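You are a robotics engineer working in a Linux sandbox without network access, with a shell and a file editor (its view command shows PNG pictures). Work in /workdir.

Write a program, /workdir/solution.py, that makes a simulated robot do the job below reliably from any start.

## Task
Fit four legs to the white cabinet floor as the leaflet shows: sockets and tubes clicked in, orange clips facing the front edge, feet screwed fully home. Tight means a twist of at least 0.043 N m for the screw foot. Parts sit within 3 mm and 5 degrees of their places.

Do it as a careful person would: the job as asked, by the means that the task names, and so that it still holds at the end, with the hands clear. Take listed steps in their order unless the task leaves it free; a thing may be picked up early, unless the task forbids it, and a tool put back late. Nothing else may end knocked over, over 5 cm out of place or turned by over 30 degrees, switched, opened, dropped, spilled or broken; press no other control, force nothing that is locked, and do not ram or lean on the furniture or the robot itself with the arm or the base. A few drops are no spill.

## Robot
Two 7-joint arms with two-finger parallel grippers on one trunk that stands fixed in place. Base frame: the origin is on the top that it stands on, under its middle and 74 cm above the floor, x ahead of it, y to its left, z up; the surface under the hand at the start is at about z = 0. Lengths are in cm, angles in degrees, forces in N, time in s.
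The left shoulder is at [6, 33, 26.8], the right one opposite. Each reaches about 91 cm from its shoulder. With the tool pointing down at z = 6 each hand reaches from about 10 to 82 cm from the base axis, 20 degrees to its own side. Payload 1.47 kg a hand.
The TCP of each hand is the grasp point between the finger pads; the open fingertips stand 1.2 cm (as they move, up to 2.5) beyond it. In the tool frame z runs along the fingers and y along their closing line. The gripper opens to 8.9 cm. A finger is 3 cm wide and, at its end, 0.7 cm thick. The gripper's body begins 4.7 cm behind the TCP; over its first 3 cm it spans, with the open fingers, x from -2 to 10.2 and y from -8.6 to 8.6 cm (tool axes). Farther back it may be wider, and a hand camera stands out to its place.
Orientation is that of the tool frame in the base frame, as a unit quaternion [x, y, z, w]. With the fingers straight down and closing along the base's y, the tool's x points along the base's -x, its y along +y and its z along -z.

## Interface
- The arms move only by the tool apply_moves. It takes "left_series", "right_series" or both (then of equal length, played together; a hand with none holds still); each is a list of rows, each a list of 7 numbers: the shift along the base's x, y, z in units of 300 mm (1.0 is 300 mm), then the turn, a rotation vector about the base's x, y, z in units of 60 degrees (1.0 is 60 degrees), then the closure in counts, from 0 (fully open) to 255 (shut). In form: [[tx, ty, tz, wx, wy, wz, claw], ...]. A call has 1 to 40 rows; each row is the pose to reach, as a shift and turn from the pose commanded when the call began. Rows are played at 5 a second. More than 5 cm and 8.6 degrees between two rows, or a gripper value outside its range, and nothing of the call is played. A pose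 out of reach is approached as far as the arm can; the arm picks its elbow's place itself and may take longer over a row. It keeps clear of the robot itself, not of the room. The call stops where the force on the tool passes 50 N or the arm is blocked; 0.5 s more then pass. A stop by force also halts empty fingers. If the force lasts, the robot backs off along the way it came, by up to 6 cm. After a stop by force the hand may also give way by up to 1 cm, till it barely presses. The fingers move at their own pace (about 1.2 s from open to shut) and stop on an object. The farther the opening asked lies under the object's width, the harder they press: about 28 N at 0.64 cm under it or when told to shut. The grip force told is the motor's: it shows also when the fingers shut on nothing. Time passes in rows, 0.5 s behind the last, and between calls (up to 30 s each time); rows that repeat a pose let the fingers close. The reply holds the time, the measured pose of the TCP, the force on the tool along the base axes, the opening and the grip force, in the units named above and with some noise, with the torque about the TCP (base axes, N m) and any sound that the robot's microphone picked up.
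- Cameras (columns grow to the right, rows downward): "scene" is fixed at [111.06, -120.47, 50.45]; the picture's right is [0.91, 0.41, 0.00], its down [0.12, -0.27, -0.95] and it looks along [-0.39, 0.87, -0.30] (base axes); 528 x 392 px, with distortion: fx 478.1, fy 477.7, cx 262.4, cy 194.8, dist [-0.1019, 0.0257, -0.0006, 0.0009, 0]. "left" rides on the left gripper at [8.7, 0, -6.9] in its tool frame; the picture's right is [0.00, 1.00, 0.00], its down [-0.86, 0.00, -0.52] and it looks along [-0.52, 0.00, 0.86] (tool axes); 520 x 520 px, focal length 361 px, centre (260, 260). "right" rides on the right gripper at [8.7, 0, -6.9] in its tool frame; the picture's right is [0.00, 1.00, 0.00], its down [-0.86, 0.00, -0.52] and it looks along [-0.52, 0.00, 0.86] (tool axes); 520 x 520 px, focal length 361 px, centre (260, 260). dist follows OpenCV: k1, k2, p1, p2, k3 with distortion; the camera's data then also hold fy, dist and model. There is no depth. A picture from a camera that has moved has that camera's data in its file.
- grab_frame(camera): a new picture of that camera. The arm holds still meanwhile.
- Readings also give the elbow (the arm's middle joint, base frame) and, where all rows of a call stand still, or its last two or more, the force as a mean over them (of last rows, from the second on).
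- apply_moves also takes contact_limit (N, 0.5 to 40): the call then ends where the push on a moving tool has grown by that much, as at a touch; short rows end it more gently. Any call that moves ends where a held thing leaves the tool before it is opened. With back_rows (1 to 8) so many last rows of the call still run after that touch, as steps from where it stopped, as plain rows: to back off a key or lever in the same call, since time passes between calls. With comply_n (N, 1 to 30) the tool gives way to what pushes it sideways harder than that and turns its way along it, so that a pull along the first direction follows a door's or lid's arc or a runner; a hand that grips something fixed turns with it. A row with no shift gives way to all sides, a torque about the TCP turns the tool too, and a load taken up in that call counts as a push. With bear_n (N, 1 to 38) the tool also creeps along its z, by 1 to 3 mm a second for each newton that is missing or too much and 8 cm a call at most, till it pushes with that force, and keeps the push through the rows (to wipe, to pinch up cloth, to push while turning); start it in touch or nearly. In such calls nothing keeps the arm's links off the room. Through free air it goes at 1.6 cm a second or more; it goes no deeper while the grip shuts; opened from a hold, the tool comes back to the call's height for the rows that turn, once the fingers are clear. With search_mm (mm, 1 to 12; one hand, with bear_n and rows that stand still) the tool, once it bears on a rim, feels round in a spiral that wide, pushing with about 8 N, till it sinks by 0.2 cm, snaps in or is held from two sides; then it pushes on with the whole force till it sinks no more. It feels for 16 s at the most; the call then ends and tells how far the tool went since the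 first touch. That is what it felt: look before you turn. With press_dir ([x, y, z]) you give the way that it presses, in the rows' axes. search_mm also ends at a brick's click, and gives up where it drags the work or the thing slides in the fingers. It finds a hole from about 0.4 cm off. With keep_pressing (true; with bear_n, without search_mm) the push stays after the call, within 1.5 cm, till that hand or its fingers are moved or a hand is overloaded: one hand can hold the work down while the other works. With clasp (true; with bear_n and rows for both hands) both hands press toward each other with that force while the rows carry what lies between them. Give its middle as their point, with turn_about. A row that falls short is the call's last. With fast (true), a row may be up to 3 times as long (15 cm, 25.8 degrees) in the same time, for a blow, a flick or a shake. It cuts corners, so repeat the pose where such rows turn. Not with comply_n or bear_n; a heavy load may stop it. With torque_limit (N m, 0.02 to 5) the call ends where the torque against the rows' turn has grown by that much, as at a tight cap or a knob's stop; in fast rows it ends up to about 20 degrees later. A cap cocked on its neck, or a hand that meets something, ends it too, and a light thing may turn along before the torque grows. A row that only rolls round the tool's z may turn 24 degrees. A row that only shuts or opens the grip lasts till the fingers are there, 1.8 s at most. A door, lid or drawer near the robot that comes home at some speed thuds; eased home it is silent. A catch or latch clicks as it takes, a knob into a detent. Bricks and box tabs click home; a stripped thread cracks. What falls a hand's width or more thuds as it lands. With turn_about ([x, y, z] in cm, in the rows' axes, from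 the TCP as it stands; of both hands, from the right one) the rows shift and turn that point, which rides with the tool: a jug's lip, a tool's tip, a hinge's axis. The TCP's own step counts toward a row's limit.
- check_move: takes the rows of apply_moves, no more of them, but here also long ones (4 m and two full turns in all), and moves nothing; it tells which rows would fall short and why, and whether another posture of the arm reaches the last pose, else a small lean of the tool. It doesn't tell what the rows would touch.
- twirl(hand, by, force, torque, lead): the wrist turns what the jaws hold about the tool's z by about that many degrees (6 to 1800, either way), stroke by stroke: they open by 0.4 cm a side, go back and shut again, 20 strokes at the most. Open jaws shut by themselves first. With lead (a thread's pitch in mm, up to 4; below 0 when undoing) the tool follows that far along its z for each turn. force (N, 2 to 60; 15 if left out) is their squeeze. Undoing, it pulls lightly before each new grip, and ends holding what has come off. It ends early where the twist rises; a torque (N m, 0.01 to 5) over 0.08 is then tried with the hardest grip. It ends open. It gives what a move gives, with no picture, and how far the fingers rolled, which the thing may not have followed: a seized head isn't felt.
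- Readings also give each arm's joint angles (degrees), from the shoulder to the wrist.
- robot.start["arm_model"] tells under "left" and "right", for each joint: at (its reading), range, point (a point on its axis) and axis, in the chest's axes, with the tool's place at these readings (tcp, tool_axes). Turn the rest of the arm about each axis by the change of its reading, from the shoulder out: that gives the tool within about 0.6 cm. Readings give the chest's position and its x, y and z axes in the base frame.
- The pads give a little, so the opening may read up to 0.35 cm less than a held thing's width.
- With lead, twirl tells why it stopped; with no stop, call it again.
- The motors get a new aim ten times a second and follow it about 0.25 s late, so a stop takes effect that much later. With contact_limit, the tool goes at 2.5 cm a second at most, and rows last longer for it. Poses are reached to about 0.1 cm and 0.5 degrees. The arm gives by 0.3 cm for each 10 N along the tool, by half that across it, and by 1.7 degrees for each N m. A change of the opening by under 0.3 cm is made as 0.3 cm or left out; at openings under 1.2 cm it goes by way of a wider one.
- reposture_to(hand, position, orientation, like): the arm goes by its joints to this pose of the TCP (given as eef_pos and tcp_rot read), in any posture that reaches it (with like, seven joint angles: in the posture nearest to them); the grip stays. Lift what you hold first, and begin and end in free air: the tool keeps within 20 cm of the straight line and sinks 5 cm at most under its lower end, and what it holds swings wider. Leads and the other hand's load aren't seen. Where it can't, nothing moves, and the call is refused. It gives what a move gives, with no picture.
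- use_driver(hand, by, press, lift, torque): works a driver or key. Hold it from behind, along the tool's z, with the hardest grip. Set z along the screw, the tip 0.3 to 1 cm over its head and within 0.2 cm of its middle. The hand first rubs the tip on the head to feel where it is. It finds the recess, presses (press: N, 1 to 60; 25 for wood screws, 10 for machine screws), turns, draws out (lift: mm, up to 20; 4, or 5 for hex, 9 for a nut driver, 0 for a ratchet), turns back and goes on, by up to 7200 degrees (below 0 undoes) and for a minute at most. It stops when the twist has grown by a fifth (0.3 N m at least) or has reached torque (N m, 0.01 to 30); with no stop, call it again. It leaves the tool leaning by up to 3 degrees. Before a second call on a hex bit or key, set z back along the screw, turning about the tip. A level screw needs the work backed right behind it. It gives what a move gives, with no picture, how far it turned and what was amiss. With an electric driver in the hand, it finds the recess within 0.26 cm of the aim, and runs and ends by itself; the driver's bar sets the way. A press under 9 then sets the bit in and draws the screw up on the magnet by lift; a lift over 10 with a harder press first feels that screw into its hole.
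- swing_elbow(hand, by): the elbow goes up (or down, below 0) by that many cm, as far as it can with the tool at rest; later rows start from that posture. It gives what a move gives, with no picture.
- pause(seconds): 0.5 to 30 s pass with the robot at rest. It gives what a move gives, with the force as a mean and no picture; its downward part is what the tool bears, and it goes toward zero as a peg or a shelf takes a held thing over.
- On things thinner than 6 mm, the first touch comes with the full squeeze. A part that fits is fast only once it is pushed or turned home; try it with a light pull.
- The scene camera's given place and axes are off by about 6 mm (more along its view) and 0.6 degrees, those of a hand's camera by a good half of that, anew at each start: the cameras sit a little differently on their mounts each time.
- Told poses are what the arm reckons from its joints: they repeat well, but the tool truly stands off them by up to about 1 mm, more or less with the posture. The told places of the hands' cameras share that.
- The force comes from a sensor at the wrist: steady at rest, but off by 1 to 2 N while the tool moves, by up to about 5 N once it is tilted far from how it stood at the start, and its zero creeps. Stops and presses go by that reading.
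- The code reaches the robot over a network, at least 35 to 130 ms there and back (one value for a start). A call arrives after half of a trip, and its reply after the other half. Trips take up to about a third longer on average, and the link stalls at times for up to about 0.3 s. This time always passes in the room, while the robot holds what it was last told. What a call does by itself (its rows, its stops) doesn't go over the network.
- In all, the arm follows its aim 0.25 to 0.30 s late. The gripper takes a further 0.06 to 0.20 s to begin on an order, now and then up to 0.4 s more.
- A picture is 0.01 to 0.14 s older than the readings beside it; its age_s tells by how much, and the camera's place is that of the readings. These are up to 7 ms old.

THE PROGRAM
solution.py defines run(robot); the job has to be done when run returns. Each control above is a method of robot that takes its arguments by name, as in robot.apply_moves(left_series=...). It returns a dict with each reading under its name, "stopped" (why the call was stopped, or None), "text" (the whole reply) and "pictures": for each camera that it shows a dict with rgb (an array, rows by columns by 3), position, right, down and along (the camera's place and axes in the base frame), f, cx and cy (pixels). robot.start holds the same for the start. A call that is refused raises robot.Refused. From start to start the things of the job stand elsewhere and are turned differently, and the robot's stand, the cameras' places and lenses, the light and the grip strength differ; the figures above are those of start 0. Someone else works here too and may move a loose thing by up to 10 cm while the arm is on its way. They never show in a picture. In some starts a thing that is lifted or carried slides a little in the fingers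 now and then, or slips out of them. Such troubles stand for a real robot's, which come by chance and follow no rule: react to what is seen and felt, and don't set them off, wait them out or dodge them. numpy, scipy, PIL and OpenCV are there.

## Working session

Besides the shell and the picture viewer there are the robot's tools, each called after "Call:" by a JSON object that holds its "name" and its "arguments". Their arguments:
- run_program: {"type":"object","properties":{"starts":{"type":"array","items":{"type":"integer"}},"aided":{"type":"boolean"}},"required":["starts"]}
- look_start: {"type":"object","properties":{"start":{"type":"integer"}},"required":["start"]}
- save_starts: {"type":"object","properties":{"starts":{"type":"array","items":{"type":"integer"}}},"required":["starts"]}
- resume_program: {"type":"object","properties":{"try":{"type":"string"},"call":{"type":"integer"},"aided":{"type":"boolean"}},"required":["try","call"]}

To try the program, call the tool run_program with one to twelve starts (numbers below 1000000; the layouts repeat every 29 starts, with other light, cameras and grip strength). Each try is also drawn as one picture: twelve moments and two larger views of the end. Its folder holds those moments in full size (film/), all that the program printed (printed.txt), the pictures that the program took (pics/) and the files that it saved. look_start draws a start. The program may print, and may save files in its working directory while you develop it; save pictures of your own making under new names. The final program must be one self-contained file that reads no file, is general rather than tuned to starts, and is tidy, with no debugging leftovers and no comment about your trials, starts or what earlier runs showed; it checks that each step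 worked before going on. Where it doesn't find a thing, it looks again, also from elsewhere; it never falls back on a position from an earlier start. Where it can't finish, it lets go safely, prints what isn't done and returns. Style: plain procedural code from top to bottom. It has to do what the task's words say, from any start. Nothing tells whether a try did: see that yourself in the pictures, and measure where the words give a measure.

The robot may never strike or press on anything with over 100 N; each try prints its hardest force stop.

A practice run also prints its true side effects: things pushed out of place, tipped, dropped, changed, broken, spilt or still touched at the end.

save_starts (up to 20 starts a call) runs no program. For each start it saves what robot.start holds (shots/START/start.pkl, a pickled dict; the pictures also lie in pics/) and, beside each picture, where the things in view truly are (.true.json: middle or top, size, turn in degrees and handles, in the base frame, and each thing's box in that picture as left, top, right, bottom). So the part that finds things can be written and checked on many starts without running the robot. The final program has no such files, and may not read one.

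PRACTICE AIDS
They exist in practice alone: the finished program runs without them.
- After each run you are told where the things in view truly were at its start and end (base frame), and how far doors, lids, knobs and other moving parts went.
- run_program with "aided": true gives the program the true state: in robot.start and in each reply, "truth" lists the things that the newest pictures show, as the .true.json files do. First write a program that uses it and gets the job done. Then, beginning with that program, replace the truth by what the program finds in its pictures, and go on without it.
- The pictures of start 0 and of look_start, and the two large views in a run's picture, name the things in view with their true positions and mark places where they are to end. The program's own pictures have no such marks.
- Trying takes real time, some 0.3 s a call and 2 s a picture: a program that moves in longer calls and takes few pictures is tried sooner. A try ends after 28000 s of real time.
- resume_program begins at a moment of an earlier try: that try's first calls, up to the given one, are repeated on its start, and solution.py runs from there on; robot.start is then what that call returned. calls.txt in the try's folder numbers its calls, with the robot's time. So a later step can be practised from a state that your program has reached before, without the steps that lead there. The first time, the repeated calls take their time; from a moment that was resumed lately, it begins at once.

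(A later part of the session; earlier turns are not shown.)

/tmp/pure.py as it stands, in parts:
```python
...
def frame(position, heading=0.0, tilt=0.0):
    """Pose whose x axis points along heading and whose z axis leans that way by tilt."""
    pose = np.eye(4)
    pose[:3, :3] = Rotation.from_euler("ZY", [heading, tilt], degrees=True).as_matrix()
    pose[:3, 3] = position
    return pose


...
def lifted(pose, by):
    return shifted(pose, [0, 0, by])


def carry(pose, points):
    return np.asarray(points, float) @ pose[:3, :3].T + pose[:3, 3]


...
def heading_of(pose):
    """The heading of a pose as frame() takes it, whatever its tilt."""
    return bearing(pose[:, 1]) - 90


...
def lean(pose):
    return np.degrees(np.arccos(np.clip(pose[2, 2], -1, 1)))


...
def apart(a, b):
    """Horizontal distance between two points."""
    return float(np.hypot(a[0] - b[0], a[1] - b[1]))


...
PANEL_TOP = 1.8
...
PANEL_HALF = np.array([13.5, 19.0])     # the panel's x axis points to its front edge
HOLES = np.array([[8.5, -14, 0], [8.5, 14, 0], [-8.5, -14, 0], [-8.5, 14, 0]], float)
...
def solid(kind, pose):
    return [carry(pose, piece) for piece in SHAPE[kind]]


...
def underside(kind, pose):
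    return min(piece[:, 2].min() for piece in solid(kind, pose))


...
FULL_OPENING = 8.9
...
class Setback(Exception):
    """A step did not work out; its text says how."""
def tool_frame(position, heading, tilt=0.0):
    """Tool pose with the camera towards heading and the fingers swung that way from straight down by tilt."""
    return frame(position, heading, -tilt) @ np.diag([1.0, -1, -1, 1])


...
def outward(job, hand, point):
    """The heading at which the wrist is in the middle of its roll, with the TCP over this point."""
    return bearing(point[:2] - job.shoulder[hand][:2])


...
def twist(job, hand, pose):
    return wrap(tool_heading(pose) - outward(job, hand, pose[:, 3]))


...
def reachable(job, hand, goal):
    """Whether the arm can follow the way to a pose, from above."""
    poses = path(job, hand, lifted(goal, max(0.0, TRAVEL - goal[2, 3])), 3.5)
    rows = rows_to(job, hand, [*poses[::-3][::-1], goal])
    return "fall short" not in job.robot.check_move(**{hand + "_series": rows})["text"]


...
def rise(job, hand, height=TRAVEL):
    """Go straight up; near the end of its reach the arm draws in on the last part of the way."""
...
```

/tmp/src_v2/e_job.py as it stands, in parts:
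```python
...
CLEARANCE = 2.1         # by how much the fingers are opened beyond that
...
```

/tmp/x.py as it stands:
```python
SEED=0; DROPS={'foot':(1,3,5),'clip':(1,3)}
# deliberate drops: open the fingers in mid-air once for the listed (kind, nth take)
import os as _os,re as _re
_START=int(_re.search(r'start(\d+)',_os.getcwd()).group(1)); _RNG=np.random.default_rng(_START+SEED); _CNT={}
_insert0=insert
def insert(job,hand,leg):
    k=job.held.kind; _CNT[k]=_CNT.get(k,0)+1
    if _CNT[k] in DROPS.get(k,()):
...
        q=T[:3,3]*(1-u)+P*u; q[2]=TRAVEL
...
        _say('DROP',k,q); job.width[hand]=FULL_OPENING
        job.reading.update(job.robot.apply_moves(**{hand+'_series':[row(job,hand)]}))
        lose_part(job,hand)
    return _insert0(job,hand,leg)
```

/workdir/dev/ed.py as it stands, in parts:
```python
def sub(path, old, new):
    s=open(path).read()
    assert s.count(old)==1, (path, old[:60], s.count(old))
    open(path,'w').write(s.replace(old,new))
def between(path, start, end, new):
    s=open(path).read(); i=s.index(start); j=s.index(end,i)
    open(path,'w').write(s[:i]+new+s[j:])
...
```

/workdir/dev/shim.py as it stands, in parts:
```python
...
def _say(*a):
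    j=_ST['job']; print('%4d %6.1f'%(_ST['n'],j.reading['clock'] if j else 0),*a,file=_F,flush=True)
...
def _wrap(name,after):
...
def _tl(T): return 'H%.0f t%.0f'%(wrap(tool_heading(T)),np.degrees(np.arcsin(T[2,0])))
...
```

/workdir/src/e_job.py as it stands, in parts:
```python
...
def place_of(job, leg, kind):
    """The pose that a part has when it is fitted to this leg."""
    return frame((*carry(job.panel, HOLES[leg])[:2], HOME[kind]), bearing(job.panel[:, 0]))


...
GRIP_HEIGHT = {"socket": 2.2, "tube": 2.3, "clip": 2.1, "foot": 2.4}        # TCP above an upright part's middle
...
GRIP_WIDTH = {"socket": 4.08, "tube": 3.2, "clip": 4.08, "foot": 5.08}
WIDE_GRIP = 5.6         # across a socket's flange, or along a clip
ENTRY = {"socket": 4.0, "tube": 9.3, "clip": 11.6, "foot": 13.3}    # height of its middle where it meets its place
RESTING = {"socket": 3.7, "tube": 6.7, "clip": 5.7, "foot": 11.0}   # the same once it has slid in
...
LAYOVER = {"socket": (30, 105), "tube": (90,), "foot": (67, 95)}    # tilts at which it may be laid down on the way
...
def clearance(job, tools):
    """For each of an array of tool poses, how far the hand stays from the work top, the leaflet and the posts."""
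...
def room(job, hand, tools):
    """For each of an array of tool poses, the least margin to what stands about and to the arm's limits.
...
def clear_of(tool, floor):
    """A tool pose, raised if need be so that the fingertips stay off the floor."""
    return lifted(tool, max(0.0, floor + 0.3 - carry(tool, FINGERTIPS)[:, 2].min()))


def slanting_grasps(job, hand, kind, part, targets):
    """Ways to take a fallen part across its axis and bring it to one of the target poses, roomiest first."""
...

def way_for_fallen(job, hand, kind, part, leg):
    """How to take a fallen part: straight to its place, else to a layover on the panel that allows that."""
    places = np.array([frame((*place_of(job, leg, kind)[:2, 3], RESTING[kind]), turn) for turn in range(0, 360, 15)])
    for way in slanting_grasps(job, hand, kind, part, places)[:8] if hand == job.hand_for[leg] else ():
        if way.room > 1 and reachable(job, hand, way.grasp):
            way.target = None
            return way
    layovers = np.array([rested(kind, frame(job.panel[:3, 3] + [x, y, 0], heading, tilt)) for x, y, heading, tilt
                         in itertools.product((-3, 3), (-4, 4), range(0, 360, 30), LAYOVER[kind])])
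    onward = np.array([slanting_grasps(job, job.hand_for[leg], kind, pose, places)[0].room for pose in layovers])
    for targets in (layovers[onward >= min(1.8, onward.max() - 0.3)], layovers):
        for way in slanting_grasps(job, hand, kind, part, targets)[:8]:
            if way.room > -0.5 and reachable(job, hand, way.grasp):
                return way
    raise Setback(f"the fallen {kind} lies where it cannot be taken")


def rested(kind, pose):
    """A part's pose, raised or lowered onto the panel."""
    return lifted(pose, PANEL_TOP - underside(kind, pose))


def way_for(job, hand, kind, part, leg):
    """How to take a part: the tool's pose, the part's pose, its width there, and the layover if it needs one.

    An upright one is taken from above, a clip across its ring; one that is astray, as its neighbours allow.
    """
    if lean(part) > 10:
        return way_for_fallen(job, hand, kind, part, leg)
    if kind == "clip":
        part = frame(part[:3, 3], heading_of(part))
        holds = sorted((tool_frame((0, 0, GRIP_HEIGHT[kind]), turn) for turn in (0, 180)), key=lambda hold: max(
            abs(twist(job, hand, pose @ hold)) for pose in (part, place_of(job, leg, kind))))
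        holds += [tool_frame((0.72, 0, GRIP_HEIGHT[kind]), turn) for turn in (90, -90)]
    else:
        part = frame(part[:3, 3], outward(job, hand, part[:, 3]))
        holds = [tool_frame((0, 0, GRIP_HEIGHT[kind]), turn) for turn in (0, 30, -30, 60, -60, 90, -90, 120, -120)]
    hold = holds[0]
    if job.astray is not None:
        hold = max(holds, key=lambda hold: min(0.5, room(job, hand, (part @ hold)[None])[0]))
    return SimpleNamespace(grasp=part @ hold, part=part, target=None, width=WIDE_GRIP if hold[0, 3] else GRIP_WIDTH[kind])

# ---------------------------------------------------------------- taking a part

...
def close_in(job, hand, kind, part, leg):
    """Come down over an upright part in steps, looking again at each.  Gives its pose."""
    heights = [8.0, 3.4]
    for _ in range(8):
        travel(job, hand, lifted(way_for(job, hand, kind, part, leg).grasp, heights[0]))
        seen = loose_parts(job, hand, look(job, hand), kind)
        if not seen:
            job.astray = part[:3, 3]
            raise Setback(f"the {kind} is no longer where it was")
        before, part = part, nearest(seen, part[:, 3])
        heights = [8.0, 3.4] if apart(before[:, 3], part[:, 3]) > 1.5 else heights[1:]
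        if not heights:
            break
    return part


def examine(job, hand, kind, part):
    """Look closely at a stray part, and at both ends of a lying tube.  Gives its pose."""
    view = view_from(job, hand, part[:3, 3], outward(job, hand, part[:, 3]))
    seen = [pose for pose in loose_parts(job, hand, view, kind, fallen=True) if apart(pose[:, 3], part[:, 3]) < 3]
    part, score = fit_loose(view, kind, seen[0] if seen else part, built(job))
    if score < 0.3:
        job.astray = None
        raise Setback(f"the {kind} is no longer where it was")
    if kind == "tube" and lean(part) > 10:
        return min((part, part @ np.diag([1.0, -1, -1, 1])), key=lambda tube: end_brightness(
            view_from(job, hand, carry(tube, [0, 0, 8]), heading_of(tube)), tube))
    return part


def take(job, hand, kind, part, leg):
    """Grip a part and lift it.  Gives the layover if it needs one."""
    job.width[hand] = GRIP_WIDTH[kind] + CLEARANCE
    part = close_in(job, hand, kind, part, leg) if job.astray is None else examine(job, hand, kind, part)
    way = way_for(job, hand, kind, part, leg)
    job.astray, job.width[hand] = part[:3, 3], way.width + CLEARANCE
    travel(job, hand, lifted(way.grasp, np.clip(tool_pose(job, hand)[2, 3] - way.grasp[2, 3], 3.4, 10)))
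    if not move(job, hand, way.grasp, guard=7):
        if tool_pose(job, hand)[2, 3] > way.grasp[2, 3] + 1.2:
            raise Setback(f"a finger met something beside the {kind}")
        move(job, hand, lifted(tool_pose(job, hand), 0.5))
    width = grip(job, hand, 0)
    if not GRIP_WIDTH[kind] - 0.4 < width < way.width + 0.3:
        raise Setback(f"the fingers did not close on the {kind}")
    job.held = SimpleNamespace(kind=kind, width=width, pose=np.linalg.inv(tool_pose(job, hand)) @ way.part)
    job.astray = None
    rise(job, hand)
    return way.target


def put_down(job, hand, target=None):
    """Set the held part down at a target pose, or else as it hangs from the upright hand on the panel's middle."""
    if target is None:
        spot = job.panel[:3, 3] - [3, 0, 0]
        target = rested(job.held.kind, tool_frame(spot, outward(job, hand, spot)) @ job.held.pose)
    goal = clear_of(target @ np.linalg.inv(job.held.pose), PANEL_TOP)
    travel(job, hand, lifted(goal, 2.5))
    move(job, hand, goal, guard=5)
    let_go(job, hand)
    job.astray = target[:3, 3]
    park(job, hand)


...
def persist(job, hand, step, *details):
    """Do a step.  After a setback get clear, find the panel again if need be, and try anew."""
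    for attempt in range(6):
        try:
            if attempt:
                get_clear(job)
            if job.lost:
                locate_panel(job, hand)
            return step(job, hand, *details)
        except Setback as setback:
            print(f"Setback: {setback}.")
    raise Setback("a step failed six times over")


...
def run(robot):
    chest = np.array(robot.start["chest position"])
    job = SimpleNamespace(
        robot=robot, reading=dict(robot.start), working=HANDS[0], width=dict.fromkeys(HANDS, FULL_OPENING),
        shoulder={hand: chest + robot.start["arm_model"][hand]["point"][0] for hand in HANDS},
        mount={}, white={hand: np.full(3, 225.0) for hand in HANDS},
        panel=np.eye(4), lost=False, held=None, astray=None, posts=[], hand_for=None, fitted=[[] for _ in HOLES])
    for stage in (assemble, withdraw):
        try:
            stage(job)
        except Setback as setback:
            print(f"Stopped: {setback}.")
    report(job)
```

```bash
cd /workdir; cat dev/shim.py dev/drop.py dev/build.sh dev/sum.sh dev/show.sh dev/pic.py dev/ed.py; ls runs
```

```text
# ======== practice layer ========
import pickle as _pk, time as _time, traceback as _tb
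VERBOSE=False; _LOG=[]; _F=open('dbg.txt','w'); _ST={'truth':[],'job':None,'n':0}
np.set_printoptions(precision=2,suppress=True,linewidth=200)
def _say(*a):
    j=_ST['job']; print('%4d %6.1f'%(_ST['n'],j.reading['clock'] if j else 0),*a,file=_F,flush=True)
class _Proxy:
    def __init__(s,r): s._r=r; s.start=r.start; s.Refused=r.Refused
    def __getattr__(s,name):
        def call(**kw):
            out=getattr(s._r,name)(**kw); _ST['n']+=1
            if out.get('truth') is not None and name=='grab_frame':
                T=out['truth']; _ST['truth']=T['things'] if isinstance(T,dict) else T
            if name=='grab_frame':
                j=_ST['job']; h=kw['camera']
                _LOG.append(dict(tag=' '.join(f.name for f in _tb.extract_stack()[-5:-2]),n=_ST['n'],h=h,pic=dict(out['pictures'][h]),truth=_ST['truth'],
                    r={k:v for k,v in j.reading.items() if k.startswith(h)},mount=j.mount.get(h),white=j.white[h],panel=j.panel,fitted=[list(f) for f in j.fitted]))
            elif name=='apply_moves':
                h='left' if 'left_series' in kw else 'right'; o={k:v for k,v in kw.items() if 'series' not in k}
                ex=[l for l in out['text'].split('\n') if not l.startswith(('left_','right_','chest','clock')) and 'joints allow' not in l and 'hardest press' not in l and l]
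                if VERBOSE or 'bear_n' in o or 'torque_limit' in o or out['stopped'] or ex:
                    _say('     .',h[0],len(kw[h+'_series']),o,out[h+'_eef_pos'],'F',out[h+'_wrist_force'],'M',out[h+'_moment'],'o',out[h+'_opening'],'q7',out[h+'_joint angles'][6],out['stopped'] or '',ex if not out['stopped'] else '')
            return out
        return call
_KN={'socket':'leg socket','tube':'leg tube','clip':'toe kick clip','foot':'screw foot'}
def _true(kind,p):
    c=[]
    for t in _ST['truth']:
        if t['name']==_KN[kind]:
            q=np.array(t['centre'])-(0.75*frame((0,0,0),t['yaw']-90)[:3,0]*(1 if t.get('tilt',0)<90 else 1) if kind=='clip' else 0)
            c.append((np.linalg.norm(q[:len(p)]-p),q,t))
    return min(c,key=lambda x:x[0])[1:] if c else (np.full(3,np.nan),{})
def _tpanel():
    return next((t for t in _ST['truth'] if 'panel' in t['name']),None)
def _wrap(name,after):
    if name not in globals(): return
    f=globals()[name]
    def g(*a,**k):
        try: out=f(*a,**k)
        except Setback as e:
            _say('!!',name,e); raise
        after(out,*a,**k); return out
    globals()[name]=g
def _a_held(out,view,kind,*a):
    out,sc=out
    P=view.tool@out; q,t=_true(kind,P[:3,3])
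    _say('  held',kind,out[:3,3],'score %.2f'%sc,'lean %.1f'%lean(P),'err',view.tool[:3,:3].T@(P[:3,3]-q),'true tilt',t.get('tilt'),'dyaw %.1f'%wrap(bearing(P[:,0])-t.get('yaw',0)+90) if kind=='clip' else '')
def _a_leg(out,job,view,leg,*a):
    t=_tpanel(); e=''
    if t: e=('panel err',job.panel[:2,3]-t['centre'][:2],'%.1f'%wrap(bearing(job.panel[:,0])-t['yaw']+90),t['centre'],t['yaw'])
    _say('  leg',leg,out,'local',out-carry(job.panel,HOLES[leg])[:2],'err',(out-_true('socket',out)[0][:2]) if job.fitted[leg] else '',*e)
def _a_parts(out,view,kind,*a):
    _say('  found',kind,'z%.0f'%view.tool[2,3],[(str(p[:3,3]),round(lean(p)),round(bearing(p[:,0])),round(float(s),2),str(p[:3,3]-_true(kind,p[:3,3])[0]),_true(kind,p[:3,3])[1].get('tilt')) for p,s in out])
def _a_clip(out,job,view,leg,axis):
    q,t=_true('clip',axis); p=_tpanel()
    _say('  clip turn %.1f'%out,'true',wrap(t['yaw']-p['yaw']) if t and p else None,q)
_wrap('fit_held',_a_held); _wrap('see_leg',_a_leg); _wrap('find_parts',_a_parts); _wrap('clip_turn',_a_clip)
_wrap('see_foot',lambda out,*a:_say('  foot height %.2f'%out[2,3],'true',_true('foot',out[:2,3])[0]))
_wrap('fit_seated',lambda out,job,view,kind,*a:_say('  seated',kind,out[0][:3,3],'score %.2f'%out[1],'filled %.2f'%filled(view,kind,out[0],out[0][2,3]),'true',_true(kind,out[0][:3,3])[0]))
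_wrap('solve_mount',lambda out,*a:_say('mount',out[0][:3,3],'score %.2f'%out[2]))
_wrap('draw_panel_near',lambda out,job:_say('share',job.hand_for,[round(apart(place_of(job,l,'tube')[:,3],job.shoulder[job.hand_for[l]]),1) for l in range(4)]))
_wrap('end_brightness',lambda b,view,t:_say('  end %.3f'%b,round(heading_of(t)),round(lean(t))))
_wrap('examine',lambda p,job,hand,kind,*a:_say('  examined',p[:3,3],round(heading_of(p)),round(lean(p)),'err',p[:3,3]-_true(kind,p[:3,3])[0],_true(kind,p[:3,3])[1].get('tilt')))
for _n in ('take','insert','fit_part','face_clip','screw_home','put_down','straddle','search','retake'):
    _wrap(_n,(lambda n:lambda out,job,*a,**k:_say('ok',n,[x for x in a if isinstance(x,(str,int))]))(_n))
_assemble=assemble
def assemble(job):
    _ST['job']=job; _assemble(job)
_run=run
def run(robot):
    try: _run(_Proxy(robot))
    finally: _pk.dump(_LOG,open('log.pkl','wb'))

_tighten=tighten
def tighten(job,hand,idle):
    global roll
    r0=roll; L=[]
    def r(*a,**k):
        o=r0(*a,**k); L.append(o[hand+'_moment'][2]-idle); return o
    roll=r
    try: return _tighten(job,hand,idle)
    finally: roll=r0; _say('load',np.round(L,2),'idle %.3f'%idle)

def _tl(T): return 'H%.0f t%.0f'%(wrap(tool_heading(T)),np.degrees(np.arcsin(T[2,0])))
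_wrap('way_for_fallen',lambda w,job,hand,kind,part,leg:_say('  way',hand,_tl(w.grasp),w.grasp[:3,3],'room %.1f'%w.room,'direct' if w.target is None else ('layover',w.target[:3,3],round(lean(w.target)),round(bearing(w.target[:,2])),_tl(w.target@np.linalg.inv(w.part)@w.grasp))))
_wrap('rolls_for',lambda r,job,*a:slant(job)>15 and _say('  rolls',[int(x) for x in r],'slant %.0f'%slant(job)))
_wrap('reachable',lambda r,job,hand,goal:r or _say('  unreachable',_tl(goal),goal[:3,3]))
# deliberate drops: open the fingers in mid-air once for the listed (kind, nth take)
import os as _os,re as _re
_START=int(_re.search(r'start(\d+)',_os.getcwd()).group(1)); _RNG=np.random.default_rng(_START+SEED); _CNT={}
_insert0=insert
def insert(job,hand,leg):
    k=job.held.kind; _CNT[k]=_CNT.get(k,0)+1
    if _CNT[k] in DROPS.get(k,()):
        T=tool_pose(job,hand); P=place_of(job,leg,k)[:3,3]; u=min(1.0,max(0.0,_RNG.uniform(-0.1,1.15)))
        q=T[:3,3]*(1-u)+P*u; q[2]=TRAVEL
        move(job,hand,tool_frame(q,outward(job,hand,q),_RNG.uniform(-6,6)))
        _say('DROP',k,q); job.width[hand]=FULL_OPENING
        job.reading.update(job.robot.apply_moves(**{hand+'_series':[row(job,hand)]}))
        lose_part(job,hand)
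    return _insert0(job,hand,leg)
#!/bin/sh
cd /workdir; cat src/*.py > /tmp/pure.py; if [ "$1" = pure ]; then cp /tmp/pure.py solution.py; else cat /tmp/pure.py dev/shim.py $1 > solution.py; fi; python3 -m py_compile solution.py && wc -l solution.py
#!/bin/sh
# summary of a batch
cd /workdir
for d in runs/$1_start*; do echo "== $d leant:$(grep -c leant $d/dbg.txt) setbacks:$(grep -c Setback $d/printed.txt) foot:$(grep 'foot height' $d/dbg.txt | awk '{printf "%s ",$5}') clip:$(grep 'clip turn' $d/dbg.txt | awk '{printf "%s/%s ",$5,$7}')"; done
#!/bin/sh
# dev/show.sh run from to [width]
awk -v a=$2 -v b=$3 '$1>=a && $1<=b' /workdir/runs/$1/dbg.txt | grep -v '!! fit_part\|!! fetch\|ok search\|ok fit_part' | sed "s/'//g; s/  */ /g; s/, press_dir: \[0, 0, -1\]//; s/, comply_n: 1//" | cut -c1-${4:-200}
# python3 dev/pic.py run:call[:kind] ...   shows logged views with true poses' outlines
exec(open('/workdir/dev/off.py').read())
ims=[];lab=[]
for a in sys.argv[1:]:
    run,n,*k=a.split(':'); L=pickle.load(open(f'/workdir/runs/{run}/log.pkl','rb'))
    e=min(L,key=lambda e:abs(e['n']-int(n))); v=mk(e,e['mount'],e['white']); F=[]
    if k and k[0]=='panel': F=[panel_edges(v)(e['panel'],3)]
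    elif k: 
        SURE={x:0.3 for x in SURE}
        R=find_parts(v,k[0],(),True); print(a,[(p[:3,3],round(lean(p)),round(s,2)) for p,s in R],[(p[:3,3],t) for p,t in tparts(e,k[0])])
        F=[part_edges(v,k[0])(p,3) for p,s in R]
    ims.append(draw(v,F,1)); lab.append(f"{run[4:]} {e['n']}")
mont(ims,'/workdir/pics/m1.png',min(3,len(ims)),430,lab)
def sub(path, old, new):
    s=open(path).read()
    assert s.count(old)==1, (path, old[:60], s.count(old))
    open(path,'w').write(s.replace(old,new))
def between(path, start, end, new):
    s=open(path).read(); i=s.index(start); j=s.index(end,i)
    open(path,'w').write(s[:i]+new+s[j:])
A,B,C,D,E=['/workdir/src/'+f for f in ('a_model.py','b_vision.py','c_parts.py','d_motion.py','e_job.py')]
002_start1
004_start0
005_start0
006_start0
007_start0
008_start0
009_start1
009_start2
009_start3
009_start4
010_start3
011_start1
012_start10
012_start11
012_start12
012_start13
012_start15
012_start17
012_start19
012_start25
012_start32
012_start5
012_start6
012_start8
013_start11
013_start13
013_start15
013_start23
013_start7
013_start8
014_start15
014_start7
015_start15
015_start2
015_start7
016_start7
017_start14
017_start15
017_start2
017_start3
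017_start7
017_start9
018_start14
019_start3
020_start14
021_start14
022_start14
022_start15
022_start16
022_start18
022_start20
022_start21
022_start22
022_start24
022_start26
022_start7
023_start16
023_start18
023_start24
024_start18
025_start30
025_start31
025_start33
025_start34
025_start35
025_start37
025_start39
025_start40
025_start41
025_start42
025_start56
025_start57
026_start16
026_start18
026_start24
026_start33
026_start41
026_start56
027_start16
027_start18
027_start24
027_start33
027_start41
027_start56
028_start43
028_start44
028_start45
028_start47
028_start49
028_start50
```

View /workdir/start0/pics/000_scene.png

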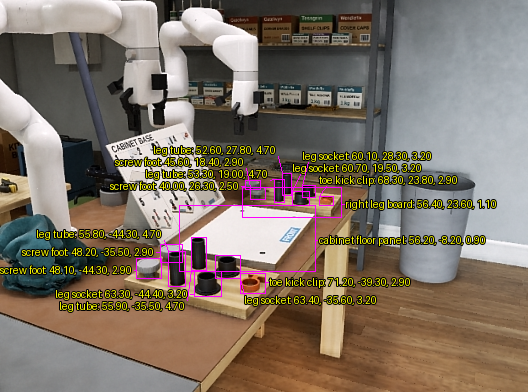

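```bash
cd /workdir; cp -r src /tmp/src_v4; cat > /tmp/e.py <<'EOF'
exec(open('/workdir/dev/ed.py').read())
between(E,'def way_for_fallen(','# ---------------------------------------------------------------- taking a part','''def way_for_fallen(job, hand, kind, part, leg):
    """How to take a fallen part: straight to its place, else to a layover on the panel that allows that."""
    places = np.array([frame((*place_of(job, leg, kind)[:2, 3], RESTING[kind]), turn) for turn in range(0, 360, 15)])
    for way in slanting_grasps(job, hand, kind, part, places)[:8] if hand == job.hand_for[leg] else ():
        if way.room > 1 and reachable(job, hand, way.grasp):
            way.target = None
            return way
    layovers = np.array([rested(kind, frame(job.panel[:3, 3] + [x, y, 0], heading, tilt)) for x, y, heading, tilt
                         in itertools.product((-3, 3), (-4, 4), range(0, 360, 30), LAYOVER[kind])])
    onward = np.array([slanting_grasps(job, job.hand_for[leg], kind, pose, places)[0].room for pose in layovers])
    for targets in (layovers[onward >= min(1.8, onward.max() - 0.3)], layovers):
        for way in slanting_grasps(job, hand, kind, part, targets)[:8]:
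            if way.room > -0.5 and reachable(job, hand, way.grasp):
                return way
    return None


def rested(kind, pose):
    """A part's pose, raised or lowered onto the panel."""
    return lifted(pose, PANEL_TOP - underside(kind, pose))


def as_it_hangs(job, hand, kind, pose):
    """Where the upright hand sets down a part that has this pose in the tool's frame: on the panel's middle."""
    spot = job.panel[:3, 3] - [3, 0, 0]
    return rested(kind, tool_frame(spot, outward(job, hand, spot)) @ pose)


def way_for_upright(job, hand, kind, part, leg):
    """How to take an upright part: from above, a clip across its ring, a stray one as its neighbours allow."""
    if kind == "clip":
        part = frame(part[:3, 3], heading_of(part))
        holds = sorted((tool_frame((0, 0, GRIP_HEIGHT[kind]), turn) for turn in (0, 180)), key=lambda hold: max(
            abs(twist(job, hand, pose @ hold)) for pose in (part, place_of(job, leg, kind))))
    else:
        part = frame(part[:3, 3], outward(job, hand, part[:, 3]))
        holds = [tool_frame((0, 0, GRIP_HEIGHT[kind]), turn) for turn in (0, 30, -30, 60, -60, 90, -90, 120, -120)]
    for hold in holds:
        if job.astray is None or clearance(job, (part @ hold)[None])[0] > 0.3:
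            return SimpleNamespace(grasp=part @ hold, part=part, target=None, width=GRIP_WIDTH[kind])
    return None


def way_out(job, hand, kind, part, misses):
    """How to lift a part out of a tight spot as it lies: first with the fingers along the panel's nearest edge."""
    beyond = np.abs(carry(np.linalg.inv(job.panel), part[:3, 3])[:2]) - PANEL_HALF
    ways = []
    for turn in (0, 30, -30, 90, 60, -60):
        heading = heading_of(job.panel) + 90 * np.argmax(beyond) + turn
        axes = frame((0, 0, 0), heading)
        points = carry(axes.T, np.vstack(solid(kind, part)))
        low, high = points.min(axis=0), points.max(axis=0)
        middle = carry(axes, [*(low + high)[:2] / 2, high[2] - 2])
        grasps = np.array([clear_of(tool_frame(middle, heading + side), max(0.0, low[2])) for side in (0, 180)])
        for grasp in grasps[np.argsort(-room(job, hand, grasps))]:
            if (high[1] - low[1] < FULL_OPENING - 0.2 and clearance(job, grasp[None])[0] > -0.5
                    and abs(twist(job, hand, grasp)) < 160 and reachable(job, hand, grasp)):
                target = as_it_hangs(job, hand, kind, np.linalg.inv(grasp) @ part)
                ways.append(SimpleNamespace(grasp=grasp, part=part, target=target, width=high[1] - low[1]))
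                break
    if not ways:
        raise Setback(f"the {kind} lies where it cannot be taken")
    return ways[misses % len(ways)]


def way_for(job, hand, kind, part, leg):
    """How to take a part: the tool's pose, the part's pose, its width there, and the layover if it needs one."""
    misses = sum(apart(spot, part[:, 3]) < 1.5 for spot in job.missed)
    way = None if misses else (way_for_fallen if lean(part) > 10 else way_for_upright)(job, hand, kind, part, leg)
    return way or way_out(job, hand, kind, part, max(0, misses - 1))


''')
sub(E,'''lifted(way_for(job, hand, kind, part, leg).grasp, heights[0])''','''lifted(way_for_upright(job, hand, kind, part, leg).grasp, heights[0])''')
sub(E,'''    job.astray, job.width[hand] = part[:3, 3], way.width + CLEARANCE
''','''    job.astray, job.width[hand] = part[:3, 3], min(way.width + CLEARANCE, FULL_OPENING)
    job.missed.append(job.astray)
''')
sub(E,'''    if not GRIP_WIDTH[kind] - 0.4 < width < way.width + 0.3:''','''    if not (way.width - 0.4 if way.target is None else 1.0) < width < way.width + 0.4:''')
sub(E,'''    job.astray = None
    rise(job, hand)
    return way.target
''','''    rise(job, hand)
    job.astray, job.missed = None, []
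    return way.target
''')
between(E,'def put_down(','    goal = clear_of(target @','''def put_down(job, hand, target=None):
    """Set the held part down at a target pose, or else as it hangs."""
    if target is None:
        target = as_it_hangs(job, hand, job.held.kind, job.held.pose)
''')
sub(E,'''WIDE_GRIP = 5.6         # across a socket's flange, or along a clip
''','''WIDE_GRIP = 5.6         # across a socket's flange
''')
sub(E,"for attempt in range(6):\n        try:","for attempt in range(8):\n        try:")
sub(E,"a step failed six times over","a step failed eight times over")
sub(E,"astray=None, posts=[], hand_for=None, fitted=[[] for _ in HOLES])","astray=None, missed=[], posts=[],\n        hand_for=None, fitted=[[] for _ in HOLES])")
sub('/workdir/dev/shim.py',"lambda w,job,hand,kind,part,leg:_say('  way'","lambda w,job,hand,kind,part,leg:_say('  way',w) if w is None else _say('  way'")
open('/workdir/dev/shim.py','a').write("_wrap('way_out',lambda w,job,hand,kind,part,m:_say('  way_out',hand,m,_tl(w.grasp),w.grasp[:3,3],'width %.1f'%w.width))\n")
EOF
python3 /tmp/e.py; grep -n "way.width - 0.4" src/e_job.py; grep -n "DROP\|Setback\|!! take" runs/028_start4[3-9]/dbg.txt runs/028_start50/dbg.txt | cut -c1-150 | head -60
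```

```text
347:    if not (way.width - 0.4 if way.target is None else 1.0) < width < way.width + 0.4:
runs/028_start43/dbg.txt:141: 300  477.6 DROP clip [44.03 -9.21 21.  ]
runs/028_start43/dbg.txt:155: 315  503.0 !! take a finger met something beside the clip
runs/028_start43/dbg.txt:190: 375  610.5 DROP clip [65.79 23.33 21.  ]
runs/028_start43/dbg.txt:218: 420  687.7 DROP foot [58.89 15.88 21.  ]
runs/028_start43/dbg.txt:234: 444  731.8 !! take the fingers did not close on the foot
runs/028_start43/dbg.txt:249: 468  777.4 !! take the fingers did not close on the foot
runs/028_start43/dbg.txt:264: 492  821.9 !! take the fingers did not close on the foot
runs/028_start43/dbg.txt:279: 516  868.3 !! take the fingers did not close on the foot
runs/028_start43/dbg.txt:294: 540  914.3 !! take the fingers did not close on the foot
runs/028_start44/dbg.txt:119: 248  388.2 !! take the fingers did not close on the clip
runs/028_start44/dbg.txt:132: 268  427.1 DROP clip [ 56.93 -45.84  21.  ]
runs/028_start44/dbg.txt:160: 311  506.8 DROP clip [57.32 16.51 21.  ]
runs/028_start44/dbg.txt:188: 358  588.9 DROP foot [43.63 17.65 21.  ]
runs/028_start44/dbg.txt:244: 515  836.1 DROP foot [41.39 31.29 21.  ]
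runs/028_start44/dbg.txt:259: 535  869.2 !! take the fallen foot lies where it cannot be taken
runs/028_start44/dbg.txt:273: 554  905.2 !! take the fallen foot lies where it cannot be taken
runs/028_start44/dbg.txt:287: 573  939.7 !! take the fallen foot lies where it cannot be taken
runs/028_start44/dbg.txt:301: 592  976.3 !! take the fallen foot lies where it cannot be taken
runs/028_start44/dbg.txt:314: 611 1011.2 !! take the foot is no longer where it was
runs/028_start45/dbg.txt:117: 236  370.5 DROP clip [ 65.25 -36.86  21.  ]
runs/028_start45/dbg.txt:131: 253  402.9 !! take a finger met something beside the clip
runs/028_start45/dbg.txt:144: 269  434.7 !! take a finger met something beside the clip
runs/028_start45/dbg.txt:157: 285  467.3 !! take a finger met something beside the clip
runs/028_start45/dbg.txt:170: 301  499.6 !! take a finger met something beside the clip
runs/028_start45/dbg.txt:183: 317  531.4 !! take a finger met something beside the clip
runs/028_start47/dbg.txt:121: 248  383.9 DROP clip [ 62.07 -24.35  21.  ]
runs/028_start47/dbg.txt:135: 265  413.0 !! take a finger met something beside the clip
runs/028_start47/dbg.txt:148: 281  438.8 !! take a finger met something beside the clip
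runs/028_start47/dbg.txt:161: 297  462.5 !! take a finger met something beside the clip
runs/028_start47/dbg.txt:174: 313  486.6 !! take a finger met something beside the clip
runs/028_start47/dbg.txt:187: 329  512.1 !! take a finger met something beside the clip
runs/028_start49/dbg.txt:118: 244  380.4 !! take the fingers did not close on the clip
runs/028_start49/dbg.txt:131: 264  417.0 DROP clip [ 59.17 -34.7   21.  ]
runs/028_start49/dbg.txt:159: 312  497.0 DROP clip [64.32 22.39 21.  ]
runs/028_start49/dbg.txt:173: 329  528.3 !! take a finger met something beside the clip
runs/028_start49/dbg.txt:186: 346  561.8 !! take a finger met something beside the clip
runs/028_start49/dbg.txt:199: 363  596.7 !! take a finger met something beside the clip
runs/028_start49/dbg.txt:212: 380  628.8 !! take a finger met something beside the clip
runs/028_start49/dbg.txt:225: 397  660.8 !! take a finger met something beside the clip
runs/028_start50/dbg.txt:119: 247  377.0 DROP clip [ 59.94 -23.13  21.  ]
runs/028_start50/dbg.txt:149: 299  455.7 DROP clip [62.13 17.11 21.  ]
runs/028_start50/dbg.txt:177: 343  522.0 DROP foot [46.47 18.37 21.  ]
runs/028_start50/dbg.txt:219: 424  660.3 !! take a finger met something beside the foot
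runs/028_start50/dbg.txt:234: 445  696.7 !! take a finger met something beside the foot
runs/028_start50/dbg.txt:249: 466  733.8 !! take a finger met something beside the foot
runs/028_start50/dbg.txt:264: 487  771.4 !! take a finger met something beside the foot
runs/028_start50/dbg.txt:280: 512  819.0 DROP foot [71.78 24.58 21.  ]
runs/028_start50/dbg.txt:331: 623 1002.5 DROP foot [ 48.07 -34.17  21.  ]
runs/028_start50/dbg.txt:346: 640 1027.4 !! take the foot is no longer where it was
runs/028_start50/dbg.txt:364: 658 1057.3 !! take the foot is no longer where it was
runs/028_start50/dbg.txt:380: 672 1082.5 !! take the foot is no longer where it was
```

```bash
cd /workdir; cat > /tmp/e.py <<'EOF'
exec(open('/workdir/dev/ed.py').read())
sub(E,"(way.width - 0.4 if way.target is None else 1.0)","(GRIP_WIDTH[kind] - 0.4 if way.target is None else 1.0)")
EOF
python3 /tmp/e.py; (echo "SEED=0; DROPS={'foot':(1,3,5),'clip':(1,3)}"; cat dev/drop.py) > /tmp/x.py; dev/build.sh /tmp/x.py
```

```text
1495 solution.py
```

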